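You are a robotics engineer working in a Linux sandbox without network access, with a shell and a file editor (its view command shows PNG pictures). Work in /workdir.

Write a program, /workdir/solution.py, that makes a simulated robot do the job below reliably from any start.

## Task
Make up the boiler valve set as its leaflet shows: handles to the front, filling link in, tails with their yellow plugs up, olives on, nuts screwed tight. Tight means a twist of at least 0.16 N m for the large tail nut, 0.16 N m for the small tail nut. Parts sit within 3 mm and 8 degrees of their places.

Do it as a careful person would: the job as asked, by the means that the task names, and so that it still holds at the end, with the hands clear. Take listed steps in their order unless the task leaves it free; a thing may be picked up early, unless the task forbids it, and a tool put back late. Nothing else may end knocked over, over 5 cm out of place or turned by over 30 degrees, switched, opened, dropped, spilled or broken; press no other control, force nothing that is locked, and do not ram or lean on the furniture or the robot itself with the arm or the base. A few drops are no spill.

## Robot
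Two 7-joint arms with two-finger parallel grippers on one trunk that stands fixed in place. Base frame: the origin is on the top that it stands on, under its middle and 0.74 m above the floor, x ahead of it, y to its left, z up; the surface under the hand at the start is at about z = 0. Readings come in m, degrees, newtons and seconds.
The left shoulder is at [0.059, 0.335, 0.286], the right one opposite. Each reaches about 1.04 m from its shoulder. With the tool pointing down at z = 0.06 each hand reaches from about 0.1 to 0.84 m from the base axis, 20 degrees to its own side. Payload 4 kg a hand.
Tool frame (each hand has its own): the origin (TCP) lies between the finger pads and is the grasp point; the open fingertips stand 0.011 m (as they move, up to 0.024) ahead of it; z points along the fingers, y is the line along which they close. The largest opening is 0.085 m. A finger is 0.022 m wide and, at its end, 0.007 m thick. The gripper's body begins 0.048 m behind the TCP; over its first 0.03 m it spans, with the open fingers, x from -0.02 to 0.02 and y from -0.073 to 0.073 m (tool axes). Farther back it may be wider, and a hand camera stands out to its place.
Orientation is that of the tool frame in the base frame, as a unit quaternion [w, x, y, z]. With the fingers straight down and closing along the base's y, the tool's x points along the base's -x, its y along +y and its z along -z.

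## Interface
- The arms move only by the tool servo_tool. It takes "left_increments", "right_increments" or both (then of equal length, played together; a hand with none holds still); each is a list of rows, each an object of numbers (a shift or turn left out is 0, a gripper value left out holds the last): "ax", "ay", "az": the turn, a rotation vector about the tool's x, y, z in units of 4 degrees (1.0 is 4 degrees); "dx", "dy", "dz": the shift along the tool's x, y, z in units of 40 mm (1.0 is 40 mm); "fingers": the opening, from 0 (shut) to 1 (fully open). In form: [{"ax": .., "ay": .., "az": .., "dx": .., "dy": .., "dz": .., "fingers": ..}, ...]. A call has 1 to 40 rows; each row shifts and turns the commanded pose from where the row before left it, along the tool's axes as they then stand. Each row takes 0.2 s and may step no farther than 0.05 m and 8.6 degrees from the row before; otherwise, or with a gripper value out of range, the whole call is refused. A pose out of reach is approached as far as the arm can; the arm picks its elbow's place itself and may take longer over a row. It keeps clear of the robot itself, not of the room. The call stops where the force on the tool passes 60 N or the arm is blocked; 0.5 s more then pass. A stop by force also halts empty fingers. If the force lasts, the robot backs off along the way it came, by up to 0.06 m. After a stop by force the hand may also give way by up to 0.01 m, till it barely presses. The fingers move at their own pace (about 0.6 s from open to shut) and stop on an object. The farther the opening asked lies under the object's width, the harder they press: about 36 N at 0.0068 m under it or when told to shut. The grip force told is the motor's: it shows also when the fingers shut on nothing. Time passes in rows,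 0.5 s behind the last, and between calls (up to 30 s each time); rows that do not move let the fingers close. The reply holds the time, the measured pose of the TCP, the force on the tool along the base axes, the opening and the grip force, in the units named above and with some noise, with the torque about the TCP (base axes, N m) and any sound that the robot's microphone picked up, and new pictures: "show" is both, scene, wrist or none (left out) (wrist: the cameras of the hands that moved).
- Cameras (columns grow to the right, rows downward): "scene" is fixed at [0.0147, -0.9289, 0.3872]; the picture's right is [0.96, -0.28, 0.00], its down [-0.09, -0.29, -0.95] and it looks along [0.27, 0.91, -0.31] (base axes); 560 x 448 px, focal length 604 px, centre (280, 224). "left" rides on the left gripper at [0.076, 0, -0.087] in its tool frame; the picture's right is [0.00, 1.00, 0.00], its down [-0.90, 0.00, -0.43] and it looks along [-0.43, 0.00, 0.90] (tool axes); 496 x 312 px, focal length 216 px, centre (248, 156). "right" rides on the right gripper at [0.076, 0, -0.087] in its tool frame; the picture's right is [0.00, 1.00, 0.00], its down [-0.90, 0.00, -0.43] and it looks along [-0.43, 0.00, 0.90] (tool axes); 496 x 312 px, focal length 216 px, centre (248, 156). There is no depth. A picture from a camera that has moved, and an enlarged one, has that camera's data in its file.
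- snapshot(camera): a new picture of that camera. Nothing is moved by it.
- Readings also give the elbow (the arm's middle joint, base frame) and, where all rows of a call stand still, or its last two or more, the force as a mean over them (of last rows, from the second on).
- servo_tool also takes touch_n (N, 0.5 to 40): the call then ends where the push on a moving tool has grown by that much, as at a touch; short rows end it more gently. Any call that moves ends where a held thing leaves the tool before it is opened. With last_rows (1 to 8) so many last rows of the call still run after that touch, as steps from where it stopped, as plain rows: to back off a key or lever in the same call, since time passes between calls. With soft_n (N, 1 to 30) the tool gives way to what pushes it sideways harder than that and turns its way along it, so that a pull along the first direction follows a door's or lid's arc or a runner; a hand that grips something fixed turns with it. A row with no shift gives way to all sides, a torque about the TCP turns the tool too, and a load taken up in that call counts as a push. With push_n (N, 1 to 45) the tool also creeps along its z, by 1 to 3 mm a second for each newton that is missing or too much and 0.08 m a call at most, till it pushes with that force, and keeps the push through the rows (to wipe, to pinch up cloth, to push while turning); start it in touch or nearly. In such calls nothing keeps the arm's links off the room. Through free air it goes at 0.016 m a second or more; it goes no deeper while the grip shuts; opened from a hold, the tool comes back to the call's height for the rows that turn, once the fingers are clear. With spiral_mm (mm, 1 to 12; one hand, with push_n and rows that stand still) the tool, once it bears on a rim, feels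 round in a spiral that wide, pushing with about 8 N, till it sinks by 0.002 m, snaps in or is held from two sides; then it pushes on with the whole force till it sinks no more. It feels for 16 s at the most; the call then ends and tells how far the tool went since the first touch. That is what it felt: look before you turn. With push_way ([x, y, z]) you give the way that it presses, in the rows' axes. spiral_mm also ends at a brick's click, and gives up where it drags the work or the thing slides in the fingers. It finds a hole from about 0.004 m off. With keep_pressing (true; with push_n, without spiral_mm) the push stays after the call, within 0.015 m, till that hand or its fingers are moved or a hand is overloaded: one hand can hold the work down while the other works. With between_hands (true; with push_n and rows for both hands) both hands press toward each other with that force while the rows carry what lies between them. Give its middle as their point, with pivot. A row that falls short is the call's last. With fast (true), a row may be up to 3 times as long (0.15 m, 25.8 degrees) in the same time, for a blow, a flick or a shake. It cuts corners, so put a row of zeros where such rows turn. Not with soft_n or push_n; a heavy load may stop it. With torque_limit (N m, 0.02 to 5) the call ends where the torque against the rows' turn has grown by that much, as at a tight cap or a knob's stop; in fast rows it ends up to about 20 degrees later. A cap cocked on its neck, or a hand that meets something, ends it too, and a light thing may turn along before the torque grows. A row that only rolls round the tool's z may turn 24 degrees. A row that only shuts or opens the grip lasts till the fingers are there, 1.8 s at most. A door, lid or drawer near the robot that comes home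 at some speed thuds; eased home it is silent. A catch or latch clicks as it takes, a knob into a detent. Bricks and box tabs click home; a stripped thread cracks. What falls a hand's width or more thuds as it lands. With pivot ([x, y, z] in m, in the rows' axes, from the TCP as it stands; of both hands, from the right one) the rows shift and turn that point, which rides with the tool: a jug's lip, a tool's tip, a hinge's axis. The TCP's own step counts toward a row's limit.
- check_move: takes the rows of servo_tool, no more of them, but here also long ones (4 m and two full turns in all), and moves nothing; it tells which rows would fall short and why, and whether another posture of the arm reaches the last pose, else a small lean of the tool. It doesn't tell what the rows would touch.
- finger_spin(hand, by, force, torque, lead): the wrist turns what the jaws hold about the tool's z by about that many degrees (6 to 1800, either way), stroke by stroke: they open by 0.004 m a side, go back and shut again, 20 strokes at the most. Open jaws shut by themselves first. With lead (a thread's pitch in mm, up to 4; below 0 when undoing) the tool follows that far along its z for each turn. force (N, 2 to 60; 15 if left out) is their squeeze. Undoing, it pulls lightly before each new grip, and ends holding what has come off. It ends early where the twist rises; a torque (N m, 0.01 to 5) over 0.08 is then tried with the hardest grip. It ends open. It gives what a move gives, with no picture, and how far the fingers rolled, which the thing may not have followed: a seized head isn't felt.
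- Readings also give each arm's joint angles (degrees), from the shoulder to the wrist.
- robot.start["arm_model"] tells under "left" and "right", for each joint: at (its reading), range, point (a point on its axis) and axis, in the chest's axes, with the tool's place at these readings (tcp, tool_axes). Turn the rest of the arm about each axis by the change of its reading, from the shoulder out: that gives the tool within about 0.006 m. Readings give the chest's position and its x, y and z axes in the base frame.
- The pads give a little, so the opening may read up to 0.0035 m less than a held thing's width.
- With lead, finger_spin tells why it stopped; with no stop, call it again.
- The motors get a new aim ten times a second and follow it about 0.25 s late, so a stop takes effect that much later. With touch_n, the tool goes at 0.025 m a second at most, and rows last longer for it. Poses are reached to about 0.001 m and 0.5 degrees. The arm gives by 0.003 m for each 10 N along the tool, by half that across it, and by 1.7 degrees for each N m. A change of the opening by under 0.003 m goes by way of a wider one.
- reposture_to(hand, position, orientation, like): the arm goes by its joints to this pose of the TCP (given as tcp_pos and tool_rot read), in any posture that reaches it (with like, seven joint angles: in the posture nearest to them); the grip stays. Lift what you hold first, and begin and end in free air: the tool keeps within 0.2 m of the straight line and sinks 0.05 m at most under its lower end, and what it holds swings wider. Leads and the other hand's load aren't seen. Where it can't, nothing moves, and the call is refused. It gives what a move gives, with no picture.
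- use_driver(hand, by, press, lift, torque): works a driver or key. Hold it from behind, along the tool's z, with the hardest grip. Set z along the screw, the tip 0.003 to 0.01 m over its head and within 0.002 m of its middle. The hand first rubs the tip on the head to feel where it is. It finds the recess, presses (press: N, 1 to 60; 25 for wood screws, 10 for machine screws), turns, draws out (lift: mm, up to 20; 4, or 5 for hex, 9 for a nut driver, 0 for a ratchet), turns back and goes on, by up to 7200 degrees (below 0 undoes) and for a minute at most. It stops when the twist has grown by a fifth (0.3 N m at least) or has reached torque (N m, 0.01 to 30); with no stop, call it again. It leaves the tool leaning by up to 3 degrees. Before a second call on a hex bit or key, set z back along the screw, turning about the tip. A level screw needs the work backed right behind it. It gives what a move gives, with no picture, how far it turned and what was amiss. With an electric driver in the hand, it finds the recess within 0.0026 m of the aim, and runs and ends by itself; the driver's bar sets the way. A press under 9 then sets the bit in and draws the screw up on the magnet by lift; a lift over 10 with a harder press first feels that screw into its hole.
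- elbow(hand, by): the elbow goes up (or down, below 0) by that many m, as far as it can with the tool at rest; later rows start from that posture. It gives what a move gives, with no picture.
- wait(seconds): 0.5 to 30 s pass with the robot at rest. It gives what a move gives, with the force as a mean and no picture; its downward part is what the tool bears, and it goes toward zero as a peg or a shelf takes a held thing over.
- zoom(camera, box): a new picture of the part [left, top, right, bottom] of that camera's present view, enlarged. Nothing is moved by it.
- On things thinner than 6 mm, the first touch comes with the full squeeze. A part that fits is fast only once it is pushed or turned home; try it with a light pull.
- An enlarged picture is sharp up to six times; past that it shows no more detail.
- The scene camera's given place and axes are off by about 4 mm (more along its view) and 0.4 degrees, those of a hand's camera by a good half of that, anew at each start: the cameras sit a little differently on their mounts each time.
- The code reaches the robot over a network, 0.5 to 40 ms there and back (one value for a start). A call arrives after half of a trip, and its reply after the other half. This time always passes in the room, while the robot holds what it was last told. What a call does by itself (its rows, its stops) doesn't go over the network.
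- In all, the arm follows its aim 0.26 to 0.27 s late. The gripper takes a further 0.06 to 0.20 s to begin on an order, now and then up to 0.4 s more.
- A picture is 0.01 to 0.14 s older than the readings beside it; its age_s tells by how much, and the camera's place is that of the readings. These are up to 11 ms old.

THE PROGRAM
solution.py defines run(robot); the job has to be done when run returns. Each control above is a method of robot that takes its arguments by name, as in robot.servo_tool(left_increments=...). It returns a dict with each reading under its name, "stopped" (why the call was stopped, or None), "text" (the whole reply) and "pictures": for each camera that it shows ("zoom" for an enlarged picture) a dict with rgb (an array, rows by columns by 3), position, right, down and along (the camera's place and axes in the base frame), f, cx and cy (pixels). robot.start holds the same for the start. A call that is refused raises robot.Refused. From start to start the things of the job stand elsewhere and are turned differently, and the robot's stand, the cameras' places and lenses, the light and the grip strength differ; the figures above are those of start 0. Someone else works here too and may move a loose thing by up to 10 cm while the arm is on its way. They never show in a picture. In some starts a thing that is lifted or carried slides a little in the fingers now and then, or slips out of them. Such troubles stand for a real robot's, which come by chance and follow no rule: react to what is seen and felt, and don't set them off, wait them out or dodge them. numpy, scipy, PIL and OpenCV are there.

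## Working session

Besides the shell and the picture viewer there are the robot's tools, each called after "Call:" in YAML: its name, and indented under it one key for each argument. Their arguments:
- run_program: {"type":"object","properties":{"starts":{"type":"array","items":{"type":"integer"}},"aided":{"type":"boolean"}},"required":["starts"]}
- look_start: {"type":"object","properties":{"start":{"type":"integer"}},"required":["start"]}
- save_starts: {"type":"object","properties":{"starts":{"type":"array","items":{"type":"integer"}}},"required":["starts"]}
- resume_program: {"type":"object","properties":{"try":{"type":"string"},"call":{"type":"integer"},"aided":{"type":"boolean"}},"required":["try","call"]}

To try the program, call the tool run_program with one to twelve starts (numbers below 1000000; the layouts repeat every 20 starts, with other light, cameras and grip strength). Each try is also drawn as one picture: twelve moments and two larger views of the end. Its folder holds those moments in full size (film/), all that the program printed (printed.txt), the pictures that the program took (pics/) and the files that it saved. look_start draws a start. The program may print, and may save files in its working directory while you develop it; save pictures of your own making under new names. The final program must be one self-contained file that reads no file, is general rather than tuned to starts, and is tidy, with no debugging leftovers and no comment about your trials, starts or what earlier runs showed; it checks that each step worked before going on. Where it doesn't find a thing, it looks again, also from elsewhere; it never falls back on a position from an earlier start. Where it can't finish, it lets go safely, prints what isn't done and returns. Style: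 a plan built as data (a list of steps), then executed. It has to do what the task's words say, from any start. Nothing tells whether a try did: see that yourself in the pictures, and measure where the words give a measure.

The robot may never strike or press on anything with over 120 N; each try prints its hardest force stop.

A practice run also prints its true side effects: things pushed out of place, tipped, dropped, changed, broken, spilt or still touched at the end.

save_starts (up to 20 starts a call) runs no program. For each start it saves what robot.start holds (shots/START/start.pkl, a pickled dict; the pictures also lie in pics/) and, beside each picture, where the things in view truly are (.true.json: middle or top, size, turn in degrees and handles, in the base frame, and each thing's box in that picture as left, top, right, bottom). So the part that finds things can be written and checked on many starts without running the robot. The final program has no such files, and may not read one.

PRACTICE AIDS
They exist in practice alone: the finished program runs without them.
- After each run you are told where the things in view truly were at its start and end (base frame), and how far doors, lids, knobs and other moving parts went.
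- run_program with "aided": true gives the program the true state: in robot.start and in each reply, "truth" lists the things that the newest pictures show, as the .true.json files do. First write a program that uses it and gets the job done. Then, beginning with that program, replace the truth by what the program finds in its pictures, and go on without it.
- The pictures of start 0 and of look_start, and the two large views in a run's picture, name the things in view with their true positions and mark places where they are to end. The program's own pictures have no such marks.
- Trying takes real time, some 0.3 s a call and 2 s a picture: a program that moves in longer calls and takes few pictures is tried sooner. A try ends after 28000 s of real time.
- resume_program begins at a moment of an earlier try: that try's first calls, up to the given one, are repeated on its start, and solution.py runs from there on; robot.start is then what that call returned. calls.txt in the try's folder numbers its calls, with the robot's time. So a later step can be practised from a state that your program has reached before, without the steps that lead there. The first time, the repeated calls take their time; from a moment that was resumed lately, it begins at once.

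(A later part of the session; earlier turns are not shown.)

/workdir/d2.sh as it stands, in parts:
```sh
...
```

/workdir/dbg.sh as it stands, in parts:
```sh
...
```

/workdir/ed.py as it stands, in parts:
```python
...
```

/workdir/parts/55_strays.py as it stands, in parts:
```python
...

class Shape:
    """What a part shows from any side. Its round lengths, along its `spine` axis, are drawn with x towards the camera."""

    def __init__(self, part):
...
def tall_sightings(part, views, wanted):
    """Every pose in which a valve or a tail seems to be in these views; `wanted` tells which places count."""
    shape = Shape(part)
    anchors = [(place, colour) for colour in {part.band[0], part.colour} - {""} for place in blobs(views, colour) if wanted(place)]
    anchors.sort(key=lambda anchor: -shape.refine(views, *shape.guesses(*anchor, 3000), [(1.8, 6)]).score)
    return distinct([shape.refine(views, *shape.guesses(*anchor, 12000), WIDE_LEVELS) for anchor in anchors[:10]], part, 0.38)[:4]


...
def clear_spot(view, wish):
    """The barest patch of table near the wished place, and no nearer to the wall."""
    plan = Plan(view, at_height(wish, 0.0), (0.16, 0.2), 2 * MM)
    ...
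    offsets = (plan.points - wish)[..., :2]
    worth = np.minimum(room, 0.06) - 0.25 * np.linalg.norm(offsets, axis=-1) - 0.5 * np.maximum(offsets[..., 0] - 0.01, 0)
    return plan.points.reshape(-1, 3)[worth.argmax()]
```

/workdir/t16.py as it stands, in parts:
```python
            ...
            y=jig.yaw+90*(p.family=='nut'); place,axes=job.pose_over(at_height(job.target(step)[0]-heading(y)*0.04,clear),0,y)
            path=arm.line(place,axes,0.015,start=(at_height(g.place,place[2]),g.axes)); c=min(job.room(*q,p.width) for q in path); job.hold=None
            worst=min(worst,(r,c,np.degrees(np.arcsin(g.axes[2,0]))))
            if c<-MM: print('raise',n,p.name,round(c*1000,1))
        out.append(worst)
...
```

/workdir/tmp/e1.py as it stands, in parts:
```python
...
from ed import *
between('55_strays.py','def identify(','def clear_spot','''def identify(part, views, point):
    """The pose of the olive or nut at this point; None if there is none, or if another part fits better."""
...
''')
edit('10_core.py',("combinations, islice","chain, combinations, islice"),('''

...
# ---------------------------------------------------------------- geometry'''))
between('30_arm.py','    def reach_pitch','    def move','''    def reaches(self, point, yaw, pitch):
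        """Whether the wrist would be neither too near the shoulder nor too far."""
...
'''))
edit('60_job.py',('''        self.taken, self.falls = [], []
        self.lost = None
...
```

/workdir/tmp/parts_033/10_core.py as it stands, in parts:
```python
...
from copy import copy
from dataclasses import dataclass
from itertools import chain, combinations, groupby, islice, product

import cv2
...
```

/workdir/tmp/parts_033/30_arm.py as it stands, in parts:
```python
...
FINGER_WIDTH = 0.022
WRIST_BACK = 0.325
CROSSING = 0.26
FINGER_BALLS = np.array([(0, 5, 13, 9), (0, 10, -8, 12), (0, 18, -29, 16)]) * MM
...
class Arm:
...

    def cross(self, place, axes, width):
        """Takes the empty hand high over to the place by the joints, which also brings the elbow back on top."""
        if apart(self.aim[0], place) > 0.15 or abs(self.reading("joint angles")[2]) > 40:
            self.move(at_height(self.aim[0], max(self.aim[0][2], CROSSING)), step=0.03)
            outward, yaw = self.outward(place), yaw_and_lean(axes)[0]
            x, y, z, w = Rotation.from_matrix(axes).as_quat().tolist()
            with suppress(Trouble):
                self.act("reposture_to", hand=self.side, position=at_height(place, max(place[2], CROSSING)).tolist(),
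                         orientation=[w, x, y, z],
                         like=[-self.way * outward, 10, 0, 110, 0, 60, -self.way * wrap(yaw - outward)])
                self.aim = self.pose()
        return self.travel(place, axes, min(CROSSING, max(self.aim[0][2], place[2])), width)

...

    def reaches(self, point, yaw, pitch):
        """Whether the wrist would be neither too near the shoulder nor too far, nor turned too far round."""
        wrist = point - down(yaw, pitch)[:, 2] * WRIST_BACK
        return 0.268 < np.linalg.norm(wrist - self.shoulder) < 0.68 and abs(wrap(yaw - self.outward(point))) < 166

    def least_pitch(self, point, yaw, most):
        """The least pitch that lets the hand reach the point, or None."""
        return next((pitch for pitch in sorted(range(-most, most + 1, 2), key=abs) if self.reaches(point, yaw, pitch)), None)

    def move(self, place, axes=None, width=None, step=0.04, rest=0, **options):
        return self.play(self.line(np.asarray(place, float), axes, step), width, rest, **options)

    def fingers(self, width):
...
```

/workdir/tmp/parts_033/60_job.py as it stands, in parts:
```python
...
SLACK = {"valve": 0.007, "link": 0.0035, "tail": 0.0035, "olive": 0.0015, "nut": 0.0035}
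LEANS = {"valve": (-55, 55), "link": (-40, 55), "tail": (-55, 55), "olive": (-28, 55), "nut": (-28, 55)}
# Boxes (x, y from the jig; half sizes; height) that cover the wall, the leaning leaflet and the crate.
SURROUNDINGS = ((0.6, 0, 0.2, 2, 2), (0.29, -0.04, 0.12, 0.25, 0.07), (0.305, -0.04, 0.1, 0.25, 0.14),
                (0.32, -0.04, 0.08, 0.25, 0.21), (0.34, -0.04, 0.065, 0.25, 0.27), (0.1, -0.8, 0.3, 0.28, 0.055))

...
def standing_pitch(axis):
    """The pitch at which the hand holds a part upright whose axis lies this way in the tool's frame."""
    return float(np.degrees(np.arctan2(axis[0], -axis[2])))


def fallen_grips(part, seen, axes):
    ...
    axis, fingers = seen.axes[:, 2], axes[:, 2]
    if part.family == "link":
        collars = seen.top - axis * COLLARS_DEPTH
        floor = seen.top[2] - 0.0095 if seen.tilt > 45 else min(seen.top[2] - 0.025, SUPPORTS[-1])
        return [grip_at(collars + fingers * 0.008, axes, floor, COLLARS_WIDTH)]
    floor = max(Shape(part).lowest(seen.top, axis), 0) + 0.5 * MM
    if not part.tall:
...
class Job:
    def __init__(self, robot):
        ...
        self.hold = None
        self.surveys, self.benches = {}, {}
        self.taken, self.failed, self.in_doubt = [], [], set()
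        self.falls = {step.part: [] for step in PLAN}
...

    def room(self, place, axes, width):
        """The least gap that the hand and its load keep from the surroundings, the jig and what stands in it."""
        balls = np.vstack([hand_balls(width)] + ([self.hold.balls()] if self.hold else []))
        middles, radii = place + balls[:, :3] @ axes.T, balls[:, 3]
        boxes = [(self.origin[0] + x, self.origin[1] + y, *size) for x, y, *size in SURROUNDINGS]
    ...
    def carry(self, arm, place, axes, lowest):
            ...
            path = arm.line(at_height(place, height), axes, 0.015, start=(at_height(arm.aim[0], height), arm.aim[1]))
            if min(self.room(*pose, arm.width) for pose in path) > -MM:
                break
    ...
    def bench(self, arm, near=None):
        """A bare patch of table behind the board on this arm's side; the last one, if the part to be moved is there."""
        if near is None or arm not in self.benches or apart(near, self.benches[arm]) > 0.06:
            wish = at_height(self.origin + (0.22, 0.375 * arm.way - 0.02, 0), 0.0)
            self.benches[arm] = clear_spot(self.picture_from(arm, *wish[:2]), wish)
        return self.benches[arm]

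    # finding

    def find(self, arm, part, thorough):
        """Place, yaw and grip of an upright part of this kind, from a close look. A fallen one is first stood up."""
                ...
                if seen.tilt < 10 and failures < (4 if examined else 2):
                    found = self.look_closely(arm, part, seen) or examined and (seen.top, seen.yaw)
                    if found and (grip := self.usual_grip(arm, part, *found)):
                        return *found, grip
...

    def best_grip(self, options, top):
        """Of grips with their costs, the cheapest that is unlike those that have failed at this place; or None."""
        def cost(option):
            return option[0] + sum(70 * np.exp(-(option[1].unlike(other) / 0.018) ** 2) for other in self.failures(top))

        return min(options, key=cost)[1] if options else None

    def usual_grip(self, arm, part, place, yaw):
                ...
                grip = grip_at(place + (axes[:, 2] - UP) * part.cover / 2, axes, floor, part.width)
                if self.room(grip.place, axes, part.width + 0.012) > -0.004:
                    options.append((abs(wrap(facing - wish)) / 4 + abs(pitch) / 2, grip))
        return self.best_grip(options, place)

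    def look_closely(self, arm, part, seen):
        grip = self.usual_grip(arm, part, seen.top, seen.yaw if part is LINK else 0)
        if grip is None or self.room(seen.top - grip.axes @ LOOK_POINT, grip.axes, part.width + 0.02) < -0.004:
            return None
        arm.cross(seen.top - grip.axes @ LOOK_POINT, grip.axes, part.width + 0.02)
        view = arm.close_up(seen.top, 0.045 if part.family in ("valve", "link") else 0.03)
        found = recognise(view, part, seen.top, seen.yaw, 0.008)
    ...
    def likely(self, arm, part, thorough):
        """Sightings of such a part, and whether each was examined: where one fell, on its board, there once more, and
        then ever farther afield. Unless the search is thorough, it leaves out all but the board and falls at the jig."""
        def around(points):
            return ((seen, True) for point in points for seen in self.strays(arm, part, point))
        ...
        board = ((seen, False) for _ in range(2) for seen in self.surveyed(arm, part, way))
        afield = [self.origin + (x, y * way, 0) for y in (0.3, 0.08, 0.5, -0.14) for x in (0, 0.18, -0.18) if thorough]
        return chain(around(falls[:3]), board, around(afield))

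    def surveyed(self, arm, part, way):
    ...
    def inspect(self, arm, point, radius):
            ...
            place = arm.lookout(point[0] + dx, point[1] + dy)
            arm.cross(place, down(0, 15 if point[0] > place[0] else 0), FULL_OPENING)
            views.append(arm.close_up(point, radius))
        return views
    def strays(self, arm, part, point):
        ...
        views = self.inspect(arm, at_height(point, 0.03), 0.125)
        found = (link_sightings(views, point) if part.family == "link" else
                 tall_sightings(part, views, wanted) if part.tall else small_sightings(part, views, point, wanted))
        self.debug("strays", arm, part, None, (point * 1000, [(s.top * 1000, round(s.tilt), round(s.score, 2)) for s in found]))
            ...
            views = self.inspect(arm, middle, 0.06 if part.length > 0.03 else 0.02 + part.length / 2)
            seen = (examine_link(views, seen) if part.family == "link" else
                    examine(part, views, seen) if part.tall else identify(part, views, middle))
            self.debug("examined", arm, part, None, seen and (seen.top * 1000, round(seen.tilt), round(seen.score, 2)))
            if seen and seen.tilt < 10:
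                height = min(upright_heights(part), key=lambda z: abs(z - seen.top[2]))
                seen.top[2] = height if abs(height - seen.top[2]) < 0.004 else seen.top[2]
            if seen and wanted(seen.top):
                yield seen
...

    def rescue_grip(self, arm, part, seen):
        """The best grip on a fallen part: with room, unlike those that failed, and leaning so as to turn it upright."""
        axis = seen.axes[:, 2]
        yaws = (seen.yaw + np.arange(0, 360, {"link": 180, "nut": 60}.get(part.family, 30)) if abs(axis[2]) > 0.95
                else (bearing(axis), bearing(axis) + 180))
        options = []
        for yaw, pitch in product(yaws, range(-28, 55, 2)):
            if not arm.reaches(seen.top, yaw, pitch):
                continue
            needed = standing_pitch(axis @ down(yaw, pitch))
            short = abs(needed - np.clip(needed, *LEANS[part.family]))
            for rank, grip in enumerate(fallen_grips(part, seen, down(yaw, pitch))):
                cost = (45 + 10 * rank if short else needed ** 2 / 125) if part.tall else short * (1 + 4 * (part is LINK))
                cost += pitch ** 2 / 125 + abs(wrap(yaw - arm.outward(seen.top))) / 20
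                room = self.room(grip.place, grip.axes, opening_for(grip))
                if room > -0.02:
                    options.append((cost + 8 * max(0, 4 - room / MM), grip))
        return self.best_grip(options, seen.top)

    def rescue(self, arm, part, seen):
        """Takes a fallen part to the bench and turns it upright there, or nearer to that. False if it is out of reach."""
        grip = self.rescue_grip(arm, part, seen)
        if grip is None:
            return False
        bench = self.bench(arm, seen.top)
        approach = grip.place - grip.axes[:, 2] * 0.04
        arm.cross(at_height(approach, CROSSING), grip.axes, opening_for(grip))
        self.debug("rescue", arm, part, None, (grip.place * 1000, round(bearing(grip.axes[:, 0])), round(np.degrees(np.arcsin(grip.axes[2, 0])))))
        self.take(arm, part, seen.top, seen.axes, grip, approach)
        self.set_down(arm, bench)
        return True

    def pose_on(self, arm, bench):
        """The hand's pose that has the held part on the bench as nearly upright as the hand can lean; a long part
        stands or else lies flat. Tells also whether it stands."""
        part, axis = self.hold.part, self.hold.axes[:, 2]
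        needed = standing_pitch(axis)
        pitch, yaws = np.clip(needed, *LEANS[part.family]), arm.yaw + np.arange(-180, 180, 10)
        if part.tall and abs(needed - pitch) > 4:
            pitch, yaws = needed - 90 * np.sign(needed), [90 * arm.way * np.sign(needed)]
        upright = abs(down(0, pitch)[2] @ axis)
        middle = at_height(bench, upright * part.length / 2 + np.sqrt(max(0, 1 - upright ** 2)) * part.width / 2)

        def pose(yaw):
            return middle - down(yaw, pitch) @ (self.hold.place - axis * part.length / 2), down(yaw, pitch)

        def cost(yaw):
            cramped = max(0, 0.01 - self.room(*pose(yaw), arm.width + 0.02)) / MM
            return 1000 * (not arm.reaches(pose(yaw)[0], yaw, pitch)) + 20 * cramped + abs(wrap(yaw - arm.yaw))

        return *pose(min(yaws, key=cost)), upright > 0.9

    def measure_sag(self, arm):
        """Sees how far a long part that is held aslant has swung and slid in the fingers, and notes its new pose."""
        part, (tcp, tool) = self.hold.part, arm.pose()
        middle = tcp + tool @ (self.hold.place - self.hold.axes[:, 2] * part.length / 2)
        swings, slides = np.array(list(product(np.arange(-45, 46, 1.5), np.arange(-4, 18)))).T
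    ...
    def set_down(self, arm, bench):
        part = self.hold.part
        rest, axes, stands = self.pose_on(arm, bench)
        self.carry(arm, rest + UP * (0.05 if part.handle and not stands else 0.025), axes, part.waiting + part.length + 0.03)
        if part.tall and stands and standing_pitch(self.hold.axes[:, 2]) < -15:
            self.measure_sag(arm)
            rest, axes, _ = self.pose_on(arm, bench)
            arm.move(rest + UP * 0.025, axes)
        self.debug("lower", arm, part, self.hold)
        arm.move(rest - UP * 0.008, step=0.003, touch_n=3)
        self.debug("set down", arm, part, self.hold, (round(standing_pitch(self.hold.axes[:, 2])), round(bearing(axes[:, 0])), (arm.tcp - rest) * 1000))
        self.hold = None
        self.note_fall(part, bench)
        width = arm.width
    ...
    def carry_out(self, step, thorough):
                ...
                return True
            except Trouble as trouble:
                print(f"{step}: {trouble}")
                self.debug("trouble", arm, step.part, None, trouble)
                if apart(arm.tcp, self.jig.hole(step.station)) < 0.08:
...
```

```bash
cd /workdir && python3 - <<'EOF'
import glob,re,numpy as np
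out={}
for f in sorted(glob.glob('runs/0[23]*_start*/log.txt')):
    if int(f[5:8])<26 or f[5:8] in('027','030'): continue
    L=open(f).read().split('\n'); grip=None; pw=0
    for l in L:
        m=re.search(r'^#(\d+) ([\d.]+) .* p\[([^\]]*)\].* w([\d.]+) g([\d.]+)',l)
        if not m: continue
        p=np.array(eval(m.group(3))); w=float(m.group(4)); g=float(m.group(5))
        if g>10 and w>10 and grip is None: grip=(p,float(m.group(2)),w)
        if 'left the tool' in l and grip:
            p0,t0,w0=grip; fam='V' if ' l n' in l and p0[2]>55 else 'T' if p0[2]>60 else 'L' if p0[1]>100 else 'O' if abs(w0-24.5)<0.5 or w0<18.5 else 'N'
            out.setdefault(fam,[]).append(f"{f[6:8]}_{f.split('start')[1][:2]}:d{np.hypot(*(p-p0)[:2]):.0f},h{p[2]-p0[2]:.0f},t{float(m.group(2))-t0:.0f}")
        if g<8 or w<10: grip=None
for k,v in out.items(): print(k,len(v),*v)
EOF
```

```text
V 7 26_11:d1,h112,t4 31_45:d1,h117,t3 31_47:d443,h85,t7 31_47:d2,h130,t3 32_53:d86,h137,t5 32_53:d105,h136,t5 32_53:d122,h141,t5
N 6 26_11:d2,h116,t4 26_12:d1,h114,t4 26_13:d1,h107,t4 26_17:d2,h163,t4 29_22:d1,h177,t5 31_45:d2,h129,t4
L 5 28_33:d781,h143,t23 31_47:d1,h120,t4 32_53:d1,h109,t4 32_63:d1,h65,t3 33_69:d1,h132,t4
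T 4 29_22:d1,h123,t4 33_72:d279,h134,t6 33_72:d1,h132,t4 33_73:d1,h105,t4
O 2 31_41:d242,h169,t10 32_62:d12,h178,t7
```

```bash
cd /workdir && python3 - <<'EOF'
from ed import *
edit('10_core.py',('from dataclasses import dataclass\n','from dataclasses import dataclass\nfrom functools import cache\n'))
edit('55_strays.py',
('class Shape:\n','@cache\nclass Shape:\n'),
('''    shape = Shape(part)
    exact = shape.refine(views, np.tile(seen.top, (6, 1)), np.tile(seen.axes, (6, 1, 1)), [(1.5, 6), (1, 4), (0.6, 2), (0.4, 1)])
''','''    shape, (shifts, turns) = Shape(part), np.random.default_rng(0).normal(size=(2, 3000, 3)) * np.linspace(0, 1, 3000)[:, None]
    axes = from_rotvec(turns * 8) @ seen.axes
    tops = seen.top + (seen.axes - axes) @ shape.middle + shifts * 0.006
    exact = shape.refine(views, tops, axes, [(1.5, 20), (1, 6), (0.6, 2), (0.4, 1)])
'''),
('''    """The barest patch of table near the wished place, and no nearer to the wall."""''','''    """The barest patch of table near the wished place, and hardly nearer to the wall or the crate."""'''),
('''- 0.5 * np.maximum(offsets[..., 0] - 0.01, 0)
''','''- np.maximum(offsets * (1, -1) - 0.01, 0).sum(-1)
'''))
edit('30_arm.py',
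('WRIST_BACK = 0.325\n','UPPER_ARM, FOREARM, WRIST_BACK = 0.42, 0.314, 0.325\n'),
('''            outward, yaw = self.outward(place), yaw_and_lean(axes)[0]
            x, y, z, w = Rotation.from_matrix(axes).as_quat().tolist()
            with suppress(Trouble):
                self.act("reposture_to", hand=self.side, position=at_height(place, max(place[2], CROSSING)).tolist(),
                         orientation=[w, x, y, z],
                         like=[-self.way * outward, 10, 0, 110, 0, 60, -self.way * wrap(yaw - outward)])
                self.aim = self.pose()
''','''            self.repose(at_height(place, max(place[2], CROSSING)), axes)
'''),
('''    def cross(self, place, axes, width):
        """Takes the empty hand high over to the place by the joints, which also brings the elbow back on top."""
''','''    def repose(self, place, axes):
        """Goes to the pose by the joints, if the arm can, which also brings the elbow back on top."""
        outward, yaw = self.outward(place), yaw_and_lean(axes)[0]
        x, y, z, w = Rotation.from_matrix(axes).as_quat().tolist()
        with suppress(Trouble):
            self.act("reposture_to", hand=self.side, position=place.tolist(), orientation=[w, x, y, z],
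                     like=[-self.way * outward, 10, 0, 110, 0, 60, -self.way * wrap(yaw - outward)])
            self.aim = self.pose()

    def cross(self, place, axes, width):
        """Takes the hand high over to the place."""
'''))
between('30_arm.py','    def reaches','    def least_pitch','''    def reaches(self, point, yaw, pitch):
        """Whether the wrist would keep clear of the robot and within its reach, neither bent nor turned too far."""
        fingers = down(yaw, pitch)[:, 2]
        wrist = point - fingers * WRIST_BACK
        span = np.linalg.norm(wrist - self.shoulder)
        if not (0.268 < span < 0.68 and wrist[0] > 0.14 and apart(wrist, self.shoulder * (1, -1, 1)) > 0.25):
            return False
        droop = np.degrees(np.arccos((FOREARM ** 2 + span ** 2 - UPPER_ARM ** 2) / (2 * FOREARM * span)))
        forearm = turn(heading(self.outward(wrist) + 90), droop) @ (wrist - self.shoulder) / span
        return forearm @ fingers > np.cos(np.radians(110)) and abs(wrap(yaw - self.outward(point))) < 166

''')
edit('60_job.py',
('(0.1, -0.8, 0.3, 0.28, 0.055))','(0.15, -0.77, 0.25, 0.285, 0.062))'),
('''    return float(np.degrees(np.arctan2(axis[0], -axis[2])))
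''','''    return float(np.degrees(np.arctan2(axis[0], -axis[2]))) if abs(axis[1]) < 0.7 else 0.0
'''),
('''    if part.family == "link":
        collars = seen.top - axis * COLLARS_DEPTH
        floor = seen.top[2] - 0.0095 if seen.tilt > 45 else min(seen.top[2] - 0.025, SUPPORTS[-1])
        return [grip_at(collars + fingers * 0.008, axes, floor, COLLARS_WIDTH)]
''','''    if part is LINK:
        depth, width = (COLLARS_DEPTH, COLLARS_WIDTH) if abs(axes[:, 1] @ seen.axes[:, 1]) > 0.7 else (0, part.width)
        return [grip_at(seen.top - axis * depth + fingers * 0.008, axes, max(seen.top[2] - 0.0095, 0), width)]
'''),
('''        self.surveys, self.benches = {}, {}
''','''        self.surveys, self.benches, self.stood = {}, {}, {}
'''),
('''    def room(self, place, axes, width):
        """The least gap that the hand and its load keep from the surroundings, the jig and what stands in it."""
        balls = np.vstack([hand_balls(width)] + ([self.hold.balls()] if self.hold else []))
''','''    def room(self, place, axes, width, load=None):
        """The least gap that the hand and its load keep from the surroundings, the jig and what stands in it."""
        balls = np.vstack([hand_balls(width)] + ([load.balls()] if load else []))
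'''),
('self.room(*pose, arm.width) for pose in path','self.room(*pose, arm.width, self.hold) for pose in path'),
('''        """A bare patch of table behind the board on this arm's side; the last one, if the part to be moved is there."""
        if near is None or arm not in self.benches or apart(near, self.benches[arm]) > 0.06:
            wish = at_height(self.origin + (0.22, 0.375 * arm.way - 0.02, 0), 0.0)
            self.benches[arm] = clear_spot(self.picture_from(arm, *wish[:2]), wish)
        return self.benches[arm]
''','''        """A bare patch of table behind the board on this arm's side; the last one, if the part to be moved is there."""
        if near is None or not self.on_bench(arm, near):
            wish = at_height(self.origin + (0.22, 0.37 * arm.way - 0.01, 0), 0.0)
            self.benches[arm] = clear_spot(self.picture_from(arm, *wish[:2]), wish)
        return self.benches[arm]

    def on_bench(self, arm, point):
        return arm in self.benches and apart(point, self.benches[arm]) < 0.065
'''),
('''                    found = self.look_closely(arm, part, seen) or examined and (seen.top, seen.yaw)
''','''                    found = failures < 2 and self.look_closely(arm, part, seen) or examined and (seen.top, seen.yaw)
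'''),
('''    def best_grip(self, options, top):
        """Of grips with their costs, the cheapest that is unlike those that have failed at this place; or None."""
        def cost(option):
            return option[0] + sum(70 * np.exp(-(option[1].unlike(other) / 0.018) ** 2) for other in self.failures(top))

        return min(options, key=cost)[1] if options else None
''','''    def best_grip(self, options, top, least_room):
        """Of grips with their costs, the cheapest that has room and is unlike those that have failed at this place.
        Gives its whole cost too; the grip is None if there is none."""
        best, failures = (1000, None), self.failures(top)
        for cost, grip in sorted(options, key=lambda option: option[0]):
            cost += sum(70 * np.exp(-(grip.unlike(other) / 0.018) ** 2) for other in failures)
            if cost < best[0] and (room := self.room(grip.place, grip.axes, opening_for(grip))) > least_room:
                best = min(best, (cost + 6 * max(0, 6 - room / MM), grip), key=lambda option: option[0])
        return best
'''),
('''                if self.room(grip.place, axes, part.width + 0.012) > -0.004:
                    options.append((abs(wrap(facing - wish)) / 4 + abs(pitch) / 2, grip))
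        return self.best_grip(options, place)
''','''                options.append((abs(wrap(facing - wish)) / 4 + abs(pitch) / 2, grip))
        return self.best_grip(options, place, -0.004)[1]
'''),
('''        if grip is None or self.room(seen.top - grip.axes @ LOOK_POINT, grip.axes, part.width + 0.02) < -0.004:
            return None
        arm.cross(seen.top - grip.axes @ LOOK_POINT, grip.axes, part.width + 0.02)
''','''        if grip is None:
            return None
        place, opening = seen.top - grip.axes @ LOOK_POINT, part.width + 0.02
        room = self.room(place, grip.axes, opening)
        if room < 0:
            return None
        arm.cross(place if room > 0.015 else at_height(place, CROSSING), grip.axes, opening)
        if room <= 0.015 and arm.move(place, step=0.01, touch_n=6):
            arm.move(at_height(arm.aim[0], CROSSING), step=0.02)
            return None
'''),
('''        """Sightings of such a part, and whether each was examined: where one fell, on its board, there once more, and
        then ever farther afield. Unless the search is thorough, it leaves out all but the board and falls at the jig."""
''','''        """Sightings of such a part, and whether each was examined: where one was stood or fell, on its board, there once
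        more, and then ever farther afield. Unless the search is thorough, it keeps to the board and falls at the jig."""
'''),
('''        afield = [self.origin + (x, y * way, 0) for y in (0.3, 0.08, 0.5, -0.14) for x in (0, 0.18, -0.18) if thorough]
        return chain(around(falls[:3]), board, around(afield))
''','''        afield = [self.origin + (x, y * way, 0) for y in (0.3, 0.08, 0.5, -0.14) for x in (0, 0.17, -0.18, 0.31) if thorough]
        afield.sort(key=lambda point: min((apart(point, fall) for fall in falls), default=0))
        stood = [(self.stood.pop(part), False)] if part in self.stood else []
        return chain(stood, around(falls[:3]), board, around(afield))
'''),
('''            arm.cross(place, down(0, 15 if point[0] > place[0] else 0), FULL_OPENING)
''','''            arm.cross(place, down(0, np.clip(100 * place[0] - 22, 15, 26) if point[0] > place[0] else 0), FULL_OPENING)
'''),
('''        found = (link_sightings(views, point) if part.family == "link" else
''','''        found = (link_sightings(views, point, wanted) if part is LINK else
'''),
('''            seen = (examine_link(views, seen) if part.family == "link" else
                    examine(part, views, seen) if part.tall else identify(part, views, middle))
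''','''            seen = examine(part, views, seen) if part.length > 0.03 else identify(part, views, middle)
'''),
('''            if seen and seen.tilt < 10:
                height = min(upright_heights(part), key=lambda z: abs(z - seen.top[2]))
                seen.top[2] = height if abs(height - seen.top[2]) < 0.004 else seen.top[2]
''','''            if seen and seen.tilt < (20 if part is LINK else 10):
                height = min(upright_heights(part), key=lambda z: abs(z - seen.top[2]))
                seen.top[2] = height if abs(height - seen.top[2]) < 0.004 else seen.top[2]
                seen.axes = turn(UP, seen.yaw)
'''))
between('60_job.py','    def rescue_grip','    def rescue(self','''    def rescue_grip(self, arm, part, seen):
        """The best grip on a fallen part, and its cost: it leans so as to turn the part upright, as far as that goes.
        The link is turned by its collars, on the bench alone; from elsewhere it is fetched by its middle."""
        axis = seen.axes[:, 2]
        if part is LINK:
            yaws = bearing(seen.axes[:, 1]) + np.arange(0, 360, 90 if seen.tilt > 45 and self.on_bench(arm, seen.top) else 180)
        elif abs(axis[2]) > 0.95:
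            yaws = seen.yaw + np.arange(0, 360, 60 if part.family == "nut" else 30)
        else:
            yaws = bearing(axis), bearing(axis) + 180
        options = []
        for yaw, pitch in product(yaws, range(-28, 55, 2)):
            if not all(arm.reaches(point, yaw, pitch) for point in (seen.top, at_height(seen.top, CROSSING))):
                continue
            needed = standing_pitch(axis @ down(yaw, pitch))
            short = abs(needed - np.clip(needed, *LEANS[part.family]))
            for rank, grip in enumerate(fallen_grips(part, seen, down(yaw, pitch))):
                cost = (45 + 10 * rank if short else needed ** 2 / 125) if part.tall else short
                if part is LINK:
                    cost = 5 * short if grip.width == COLLARS_WIDTH else 150 + abs(pitch)
                options.append((cost + pitch ** 2 / 125 + abs(wrap(yaw - arm.outward(seen.top))) / 20, grip))
        return self.best_grip(options, seen.top, -0.02)

''')
edit('60_job.py',
('''        grip = self.rescue_grip(arm, part, seen)
''','''        grip = self.rescue_grip(arm, part, seen)[1]
'''))
between('60_job.py','    def pose_on','    def measure_sag','''    def pose_on(self, arm, bench):
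        """The hand's pose that has the held part on the bench as nearly upright as the hand can lean, and the part's pose
        then. A long part stands or else lies flat; what lies is turned so that it can be raised with the next grip."""
        part, axis = self.hold.part, self.hold.axes[:, 2]
        needed = standing_pitch(axis)
        pitch = np.clip(needed, *LEANS[part.family])
        if part.tall and abs(needed - pitch) > 4:
            pitch = needed - 90 * np.sign(needed)
        upright = abs(down(0, pitch)[2] @ axis)
        middle = at_height(bench, upright * part.length / 2 + np.sqrt(max(0, 1 - upright ** 2)) * part.width / 2)
        options = []
        for yaw in arm.yaw + np.arange(-180, 180, 15):
            axes = down(yaw, pitch)
            place = middle - axes @ (self.hold.place - axis * part.length / 2)
            rest = Sighting(place + axes @ self.hold.place, axes @ self.hold.axes, 1.0)
            cost = abs(wrap(yaw - arm.yaw)) / 10 + 3 * max(0, 10 - self.room(place, axes, arm.width + 0.02, self.hold) / MM)
            if not all(arm.reaches(point, yaw, pitch) for point in (place, at_height(place, 0.22))):
                cost += 5000
            elif rest.tilt > 45:
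                cost += self.rescue_grip(arm, part, rest)[0]
            options.append((cost, place, axes, rest))
        return min(options, key=lambda option: option[0])[1:]

''')
edit('60_job.py',
('''        rest, axes, stands = self.pose_on(arm, bench)
        self.carry(arm, rest + UP * (0.05 if part.handle and not stands else 0.025), axes, part.waiting + part.length + 0.03)
        if part.tall and stands and standing_pitch(self.hold.axes[:, 2]) < -15:
            self.measure_sag(arm)
            rest, axes, _ = self.pose_on(arm, bench)
            arm.move(rest + UP * 0.025, axes)
        self.debug("lower", arm, part, self.hold)
        arm.move(rest - UP * 0.008, step=0.003, touch_n=3)
        self.debug("set down", arm, part, self.hold, (round(standing_pitch(self.hold.axes[:, 2])), round(bearing(axes[:, 0])), (arm.tcp - rest) * 1000))
        self.hold = None
''','''        place, axes, rest = self.pose_on(arm, bench)
        self.carry(arm, place + UP * (0.05 if part.handle and rest.tilt > 45 else 0.025), axes, part.waiting + part.length + 0.03)
        if part.tall and rest.tilt < 45 and standing_pitch(self.hold.axes[:, 2]) < -15:
            self.measure_sag(arm)
            place, axes, rest = self.pose_on(arm, bench)
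            arm.move(place + UP * 0.025, axes)
        arm.move(place - UP * 0.008, step=0.003, touch_n=3)
        self.debug("set down", arm, part, self.hold, (round(standing_pitch(self.hold.axes[:, 2])), round(bearing(axes[:, 0])), (arm.tcp - place) * 1000))
        self.hold = None
        if rest.tilt < 15:
            self.stood[part] = Sighting(at_height(bench, part.length), turn(UP, rest.yaw), 1.0)
'''),
('''            except Trouble as trouble:
                print(f"while letting go: {trouble}")
''','''            except Trouble as trouble:
                print(f"while letting go: {trouble}")
                if arm.tcp[2] > 0.19:
                    arm.repose(arm.lookout(arm.tcp[0] + 0.1, arm.tcp[1]), down(0))
'''))
EOF
python3 build.py && OMP_NUM_THREADS=1 python3 t16.py 2>&1 | tail -20 | awk '{printf "%s | ",$0}'; sed -i "s/job.room(\*q,p.width)/job.room(*q,p.width,job.hold)/" t16.py
```

```text
6 room 18 small tail at place 2 pitch -8.0 0.0 | 7 room 14 small blue valve at place 3 pitch -28.0 30.0 | 8 room 19 small tail at place 2 pitch -26.0 34.0 | 9 room 26 small blue valve at place 3 pitch -14.0 12.0 | 10 room 7 large olive at place 1 pitch -20.0 22.0 | NONE 11 filling link [0.2  0.36 0.04] | NONE 11 filling link [0.2  0.36 0.04] | NONE 11 filling link [0.2  0.36 0.04] | 11 room 12 large nut at place 1 pitch -26.0 0.0 | 12 room 12 large olive at place 1 pitch -18.0 4.0 | 13 room 8 small tail at place 2 pitch -6.0 22.0 | 14 room 10 large olive at place 1 pitch -18.0 4.0 | 15 room 31 large nut at place 1 pitch -12.0 12.0 | 16 room 28 large nut at place 1 pitch -16.0 22.0 | 17 room 24 large nut at place 1 pitch -26.0 30.0 | 18 room 9 large olive at place 1 pitch -12.0 30.0 | NONE 19 filling link [0.21 0.3  0.04] | NONE 19 filling link [0.21 0.3  0.04] | NONE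 19 filling link [0.21 0.3  0.04] | 19 room 15 large nut at place 1 pitch -24.0 0.0 | 
```

```bash
cd /workdir && sed -i 's/apart(wrist, self.shoulder \* (1, -1, 1)) > 0.25/apart(wrist, self.shoulder * (1, -1, 1)) > 0.14/' parts/30_arm.py && python3 build.py && sed -i "s/            if c<-MM/            if p.family in('olive','tail') and abs(bearing(g.axes[:,0]))>1 or abs(g.axes[2,0])>0.49 or p is LINK and abs(g.axes[2,0])>0.01: print('  odd',n,p.name,np.round(top*1000),round(bearing(g.axes[:,0])),round(np.degrees(np.arcsin(g.axes[2,0]))))\n            if c<-MM/" t16.py && OMP_NUM_THREADS=1 python3 t16.py 2>&1 | uniq | tail -n +2 | awk '{printf "%s | ",$0}' | cut -c1-3500
```

```text
0 room 15 small blue valve at place 3 pitch -20.0 0.0 | 1 room 25 large nut at place 1 pitch -22.0 0.0 | 2 room 7 small blue valve at place 3 pitch -16.0 0.0 | 3 room 7 small tail at place 2 pitch -4.0 0.0 |   odd 4 filling link [259. 318.  42.] 94 2 | 4 room 14 large nut at place 1 pitch -22.0 2.0 |   odd 5 filling link [260. 330.  42.] 84 4 | 5 room 13 small tail at place 2 pitch -6.0 4.0 | 6 room 18 small tail at place 2 pitch -8.0 0.0 |   odd 7 filling link [268. 334.  42.] 86 6 | 7 room 14 small blue valve at place 3 pitch -28.0 6.0 |   odd 8 filling link [203. 334.  42.] 106 2 | 8 room 19 small tail at place 2 pitch -26.0 2.0 | 9 room 26 small blue valve at place 3 pitch -14.0 0.0 | 10 room 7 large olive at place 1 pitch -20.0 0.0 |   odd 11 filling link [204. 365.  42.] 92 8 | 11 room 12 large nut at place 1 pitch -26.0 8.0 | 12 room 12 large olive at place 1 pitch -18.0 0.0 | 13 room 8 small tail at place 2 pitch -6.0 0.0 | 14 room 10 large olive at place 1 pitch -18.0 0.0 | 15 room 31 large nut at place 1 pitch -12.0 0.0 | 16 room 28 large nut at place 1 pitch -16.0 0.0 | 17 room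 24 large nut at place 1 pitch -26.0 0.0 |   odd 18 filling link [269. 364.  42.] 93 10 |   odd 18 large olive [ 271. -358.   32.] 30 -12 | 18 room 9 large olive at place 1 pitch -12.0 10.0 | 19 room 15 large nut at place 1 pitch -24.0 0.0 | 
```

```bash
cd /workdir && ./d2.sh 033_start69 377 725 150 | grep -v -E "strays|examined|confirm"; ./d2.sh 033_start69 1059 1255 150| grep -v -E "strays|examined|confirm"; ./d2.sh 033_start72 400 700 150 | grep -v -E "strays|examined|confirm|down w|seated|target"; ./d2.sh 033_start66 871 1100 150
```

```text
DROP 377 lrvpX [306 102 236]
#377 trouble w0 dropped
#383 seated w45 
#420 rescue w40 ([246, 22, 56], -106, -28)
#424 gripped w26 err[ 9 42 23] yaw-42 tilt66
#429 set down w25 (39, -106, [-1.32, 1.82, -7 ])
#464 rescue w40 ([533, 348, 27], -68, 48)
#468 gripped w26 err[ 9 -38 39] yaw31 tilt95
#474 sag w25 (0.0, 5.0, 0.77) err[-0 0 -5.5] yaw-69 tilt1  T [[563, 423, 64], 1)]
#476 set down w25 (-48, -99, [0.12, -0.75, 0.56])
#519 gripped w26 err[ 0 0 -0. ] yaw-69 tilt0
DROP 528 lrvoX [362 128 254]
#528 trouble w0 dropped
#564 rescue w40 ([439, 118, 47], 8, 4)
#566 trouble w41 something is in the way of the large red valve
while letting go: the held thing left the tool; the commanded pose is now the measured one
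#607 rescue w50 ([400, 121, 50], 5, 0)
#614 gripped w39 err[-38 -8 38] yaw-94 tilt95
#619 set down w39 (95, 90, [-0.42, 0 , 4.38])
#656 rescue w40 ([564, 331, 29], -91, 46)
#662 gripped w25 err[ 5 -40 37] yaw-9 tilt95
#668 sag w25 (-27, 4.0, 0.68) err[ 9 15 7.9] yaw26 tilt27  T [[575, 295, 69], 27)]
#670 set down w25 (-20, -121, [-1.25, -0.89, 1.31])
#717 gripped w26 err[ 0 -0 -0. ] yaw30 tilt0
DROP 724 lrvpX [548 272 233]
#724 trouble w0 dropped

DROP 1059 stpX [ 320 -177 246]
#1059 trouble w0 dropped
#1065 seated w34 
#1100 rescue w26 ([237, -176, 27], 175, 14)
#1108 gripped w14 err[46 -4 26] yaw-91 tilt99
#1114 set down w14 (109, -90, [-0.03, 1.49, -1. ])
#1155 trouble w34 the small tail is not to be seen standing on its board
#1189 rescue w27 ([564, -464, 26], 90, 44)
#1198 gripped w14 err[-0 46 9.9] yaw0 tilt90
#1205 sag w14 (-1.5, -1.0, 0.66) err[-0 -0 0.4] yaw77 tilt0  T [[335, -37, 135], 0), [565, -437, 72], 0)]
#1207 set down w14 (-45, -169, [0.79, 0.23, 1.05])
#1250 gripped w14 err[0 0 0. ] yaw77 tilt0

#442 rescue w35 ([393, -237, 27], 21, -16)
#446 gripped w21 err[-42 -15 15] yaw-70 tilt90
#500 trouble w85 the large tail is not to be seen standing on its board
#532 rescue w35 ([568, -480, 26], 89, 44)
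#537 gripped w21 err[ 1 46 14] yaw179 tilt90
#544 sag w21 (-1.5, 0.0, 0.62) err[-0 -0 -0.6] yaw-15 tilt0  T [[335, 29, 135], 0), [571, -450, 71], 0)]
#603 gripped w21 err[ 0 -0 -0. ] yaw-15 tilt0
#650 gripped w24 err[ 0 -0 -0. ] yaw-88 tilt0
#676 felt w24 True
#695 gripped w18 err[ 0 -0 0. ] yaw-88 tilt1

DROP 871 sooL [ 288 -401 242]
#871 trouble w0 dropped
#883 confirm w38 ([336, -342, 32], None)  T [[335, -154, 107], 0), [319, -395, 21], 180)]
#886 confirm w38 ([282, -402, 32], None)
#889 confirm w38 ([354, -403, 32], None)
#892 confirm w38 ([282, -338, 32], None)
#897 confirm w38 ([279, -524, 32], None)
#902 confirm w38 ([432, -342, 32], None)
#905 confirm w38 ([431, -402, 32], None)
#910 confirm w38 ([280, -466, 32], None)
#921 confirm w37 ([336, -342, 32], None)
#924 confirm w37 ([357, -401, 32], None)
#927 confirm w37 ([282, -402, 32], None)
#930 confirm w37 ([282, -338, 32], None)
#935 confirm w37 ([279, -524, 32], None)
#940 confirm w37 ([432, -342, 32], None)
#943 confirm w37 ([432, -401, 32], None)
#948 confirm w37 ([280, -466, 32], None)
#948 trouble w37 the small olive is not to be seen standing on its board
#966 strays [([338, -341, 32], 0, 0.76), ([356, -401, 32], 0, 0.72), ([318, -396, 24], 0, 0.68), ([279, -341, 32], 0, 0.63), ([279, -402, 32], 0, 0.61
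#981 examined w85 
#996 examined w85 
#1011 examined w85 ([319, -395, 24], 0, 0.78)
#1014 confirm w37 ([319, -395, 24], ([0.32, -0 , 0.02], -0.54))
#1019 gripped w17 err[-0 -0 -0. ] yaw-70 tilt180
DROP 1027 sopX [ 315 -359 243]
#1027 trouble w0 dropped
#1041 strays [([337, -341, 32], 0, 0.74), ([356, -403, 32], 0, 0.69), ([313, -359, 24], 0, 0.68), ([279, -464, 24], 0, 0.6), ([280, -400, 32], 0, 0.6)
#1056 examined w84 
#1071 examined w84 
#1086 examined w84 ([313, -359, 24], 0, 0.78)
#1089 confirm w37 ([313, -359, 24], ([0.31, -0.36, 0.02], -129.03))
#1095 gripped w18 err[ 0 0 -0. ] yaw-63 tilt180
```

```bash
cd /workdir && cat > t26.py <<'EOF'
"""offline: how many rescues does the plan need from random fallen poses?"""
from exp import *
import types,time,collections
rng=np.random.default_rng(1)
for fam in('valve','tail','link','olive','nut'):
    res=collections.Counter(); T=0; ex=[]
    for k in range(16):
        jx,jy=rng.choice([0.285,0.335]),rng.uniform(-0.13,0.09)
        st=pickle.load(open('shots/0/start.pkl','rb')); job=Job(types.SimpleNamespace(start=st)); job.jig=Jig(np.r_[jx,jy,0.05],0); job.origin=job.jig.middle
        steps=[s for s in PLAN if s.part.family==fam]; p=steps[rng.integers(len(steps))].part; arm=job.left if fam in('valve','link') else job.right
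        job.tops=[({'valve':0.103,'link':0.103}.get(fam,0.181),None)]*4
        onboard=rng.random()<0.5; c=np.r_[jx+rng.uniform(-0.12,0.12),jy+arm.way*rng.uniform(0.18,0.42),0.017] if onboard else np.r_[jx-rng.uniform(0.08,0.15),jy+rng.uniform(-0.15,0.15),0]
        tilt=85 if p is LINK else rng.choice([90,180]) if fam=='nut' else 90
        axes=turn(UP,rng.uniform(0,360))@turn((0,1,0),tilt); h=0.0095 if p is LINK else p.length/2 if tilt==180 else p.width/2
        seen=Sighting(c+UP*h+axes[:,2]*p.length/2*(p is not LINK),axes,1); path=[]
        wish=at_height(job.origin+(0.22,0.37*arm.way-0.01,0),0); n=0
        while seen.tilt>20 and n<5:
            cost,g=job.rescue_grip(arm,p,seen)
            if g is None: n='none'; break
            job.benches[arm]=wish; job.hold=Hold(p,g.axes.T@(seen.top-g.place),g.axes.T@seen.axes)
            x,y,z,w=Rotation.from_matrix(g.axes).as_quat(); arm.shared['reply']={**st,arm.side+'_tcp_pos':g.place,arm.side+'_tool_rot':[w,x,y,z]}
            t0=time.time(); place,ax,rest=job.pose_on(arm,wish); T=max(T,time.time()-t0)
            path.append((round(cost),round(np.degrees(np.arcsin(g.axes[2,0]))),round(job.room(g.place,g.axes,opening_for(g))*1000),'>',round(bearing(ax[:,0])),round(np.degrees(np.arcsin(ax[2,0]))),round(job.room(place,ax,p.width+0.02)*1000),round(rest.tilt)))
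            job.hold=None; n+=1; seen=rest
            if not p.tall and seen.tilt<45: break
            if seen.tilt>45:
                a=heading(bearing(seen.axes[:,2])); t=85 if p is LINK else 90
                seen=Sighting(wish+UP*(0.0095 if p is LINK else p.width/2)+a*p.length/2*(p is not LINK),turn(UP,bearing(a))@turn((0,1,0),t),1)
        res[n]+=1
        if n in('none',5) or k<2: ex.append((n,np.round((c-job.origin)[:2]*1000).tolist(),round(bearing(axes[:,2])),path[:3]))
    print(fam,dict(res),'%.1fs'%T); [print('   ',e) for e in ex[:5]]
EOF
export OMP_NUM_THREADS=1 OPENBLAS_NUM_THREADS=1; (python3 t24.py 1 link,valve,tail > tmp/o1.txt 2>&1 & python3 t26.py; wait); cat tmp/o1.txt
```

```text
valve {2: 12, 5: 2, 1: 2} 0.3s
    (2, [108.0, 255.0], 152, [(47, 0, 38, '>', -28, 0, 59, 90), (35, 44, 45, '>', -118, -46, 14, 0)])
    (2, [-82.0, 76.0], -166, [(49, 2, 10, '>', 29, 2, 60, 90), (35, 36, 45, '>', 74, -54, 23, 0)])
    (5, [-100.0, -4.0], -7, [(50, 16, 8, '>', -7, 16, 58, 90), (45, 0, 46, '>', -7, 0, 46, 90), (45, 0, 46, '>', -7, 0, 46, 90)])
    (5, [-99.0, -102.0], -11, [(50, 16, 8, '>', -11, 16, 58, 90), (46, 0, 47, '>', -11, 0, 47, 90), (46, 0, 47, '>', -11, 0, 47, 90)])
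tail {2: 11, 1: 4, 3: 1} 0.3s
    (2, [54.0, -337.0], 155, [(46, 0, 75, '>', 20, 0, 32, 90), (34, 44, 12, '>', -145, -46, 10, 0)])
    (2, [-104.0, 13.0], 71, [(46, 8, 6, '>', -154, 8, 27, 90), (34, 44, 8, '>', -154, -46, 27, 0)])
link {2: 16} 0.5s
    (2, [-13.0, 269.0], 172, [(192, 30, 65, '>', 67, 0, 59, 86), (19, 46, 32, '>', -116, -39, 9, 0)])
    (2, [15.0, 273.0], -75, [(152, 0, 73, '>', -15, 0, 59, 85), (21, -28, 30, '>', -105, 55, 22, 2)])
olive {1: 12, 2: 4} 0.3s
    (1, [-123.0, -140.0], -69, [(35, 54, 34, '>', -159, -28, 25, 8)])
    (1, [-129.0, -101.0], 9, [(34, -4, 9, '>', 39, 55, -7, 31)])
nut {1: 8, 2: 8} 0.2s
    (1, [-138.0, -43.0], -68, [(20, -28, 24, '>', 37, 55, -5, 7)])
    (1, [-27.0, -327.0], 90, [(17, -28, 55, '>', 30, 55, -1, 7)])
OFF 32_61#267 filling link 85 61 6.5 0.58
OFF 33_67#796 small tail 98 95 4.7 0.52
61 [0.52, 0.52, 0.56, 0.58, 0.58, 0.59, 0.61, 0.61, 0.62, 0.62, 0.62, 0.63] neg ok 1
```

```bash
cd /workdir && python3 - <<'EOF'
from ed import *
edit('60_job.py',
(''' if abs(axis[1]) < 0.7 else 0.0
''','''
'''),
('"olive": (-28, 55), "nut": (-28, 55)}','"olive": (-28, 46), "nut": (-28, 46)}'),
('''        needed = standing_pitch(axis)
        pitch = np.clip(needed, *LEANS[part.family])
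''','''        needed = standing_pitch(axis if abs(axis[1]) < 0.7 else np.cross((0, 1, 0), self.hold.axes[:, 1] / self.hold.axes[0, 1]))
        pitch = np.clip(needed, *LEANS[part.family])
'''),
('''        axis = seen.axes[:, 2]
        if part is LINK:
            yaws = bearing(seen.axes[:, 1]) + np.arange(0, 360, 90 if seen.tilt > 45 and self.on_bench(arm, seen.top) else 180)
''','''        axis, on_bench = seen.axes[:, 2], self.on_bench(arm, seen.top)
        if part is LINK:
            yaws = bearing(seen.axes[:, 1]) + np.arange(0, 360, 90 if seen.tilt > 45 and on_bench else 180)
'''),
('''(45 + 10 * rank if short else needed ** 2 / 125) if part.tall else short''','''(45 + 45 * on_bench + 10 * rank if short else needed ** 2 / 125) if part.tall else short'''),
('        if rest.tilt < 15:\n','        if rest.tilt < 30:\n'))
EOF
python3 build.py; python3 -c "
from exp import *
for p in(-20,30):
    b=heading(40)@down(40,p); print(p,standing_pitch(np.cross((0,1,0),b/b[0])),standing_pitch(np.cross((0,1,0),-b/-b[0])))"; OMP_NUM_THREADS=1 python3 t26.py | cut -c1-170
cat > stressplan.py <<'EOF'
LIMIT=1500
ODD=0.5
def counts(n):
    return [dict(valve=8),dict(link=3,tail=5),dict(nut=9),dict(tail=2,olive=5,nut=3)][n%4]
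EOF
cp -r parts tmp/parts_034
```

```text
-20 -19.999999999999996 -19.999999999999996
30 29.999999999999993 29.999999999999993
valve {2: 14, 1: 2} 0.3s
    (2, [108.0, 255.0], 152, [(47, 0, 38, '>', -28, 0, 59, 90), (35, 44, 45, '>', -118, -46, 14, 0)])
    (2, [-82.0, 76.0], -166, [(49, 2, 10, '>', 29, 2, 60, 90), (35, 36, 45, '>', 74, -54, 23, 0)])
tail {2: 11, 1: 4, 3: 1} 0.3s
    (2, [54.0, -337.0], 155, [(46, 0, 75, '>', 20, 0, 32, 90), (34, 44, 12, '>', -145, -46, 10, 0)])
    (2, [-104.0, 13.0], 71, [(46, 8, 6, '>', -154, 8, 27, 90), (34, 44, 8, '>', -154, -46, 27, 0)])
link {2: 16} 0.5s
    (2, [-13.0, 269.0], 172, [(192, 30, 65, '>', 67, 30, 45, 85), (18, 46, 32, '>', 67, -39, 9, 0)])
    (2, [15.0, 273.0], -75, [(152, 0, 73, '>', -15, 0, 59, 85), (21, -28, 30, '>', -105, 55, 22, 2)])
olive {1: 8, 2: 8} 0.2s
    (1, [-123.0, -140.0], -69, [(35, 54, 34, '>', -159, -28, 25, 8)])
    (1, [-129.0, -101.0], 9, [(43, -4, 9, '>', 24, 46, 12, 40)])
nut {1: 7, 2: 9} 0.3s
    (1, [-138.0, -43.0], -68, [(29, -28, 24, '>', 22, 46, 14, 16)])
    (1, [-27.0, -327.0], 90, [(26, -28, 55, '>', 30, 46, 8, 16)])
```

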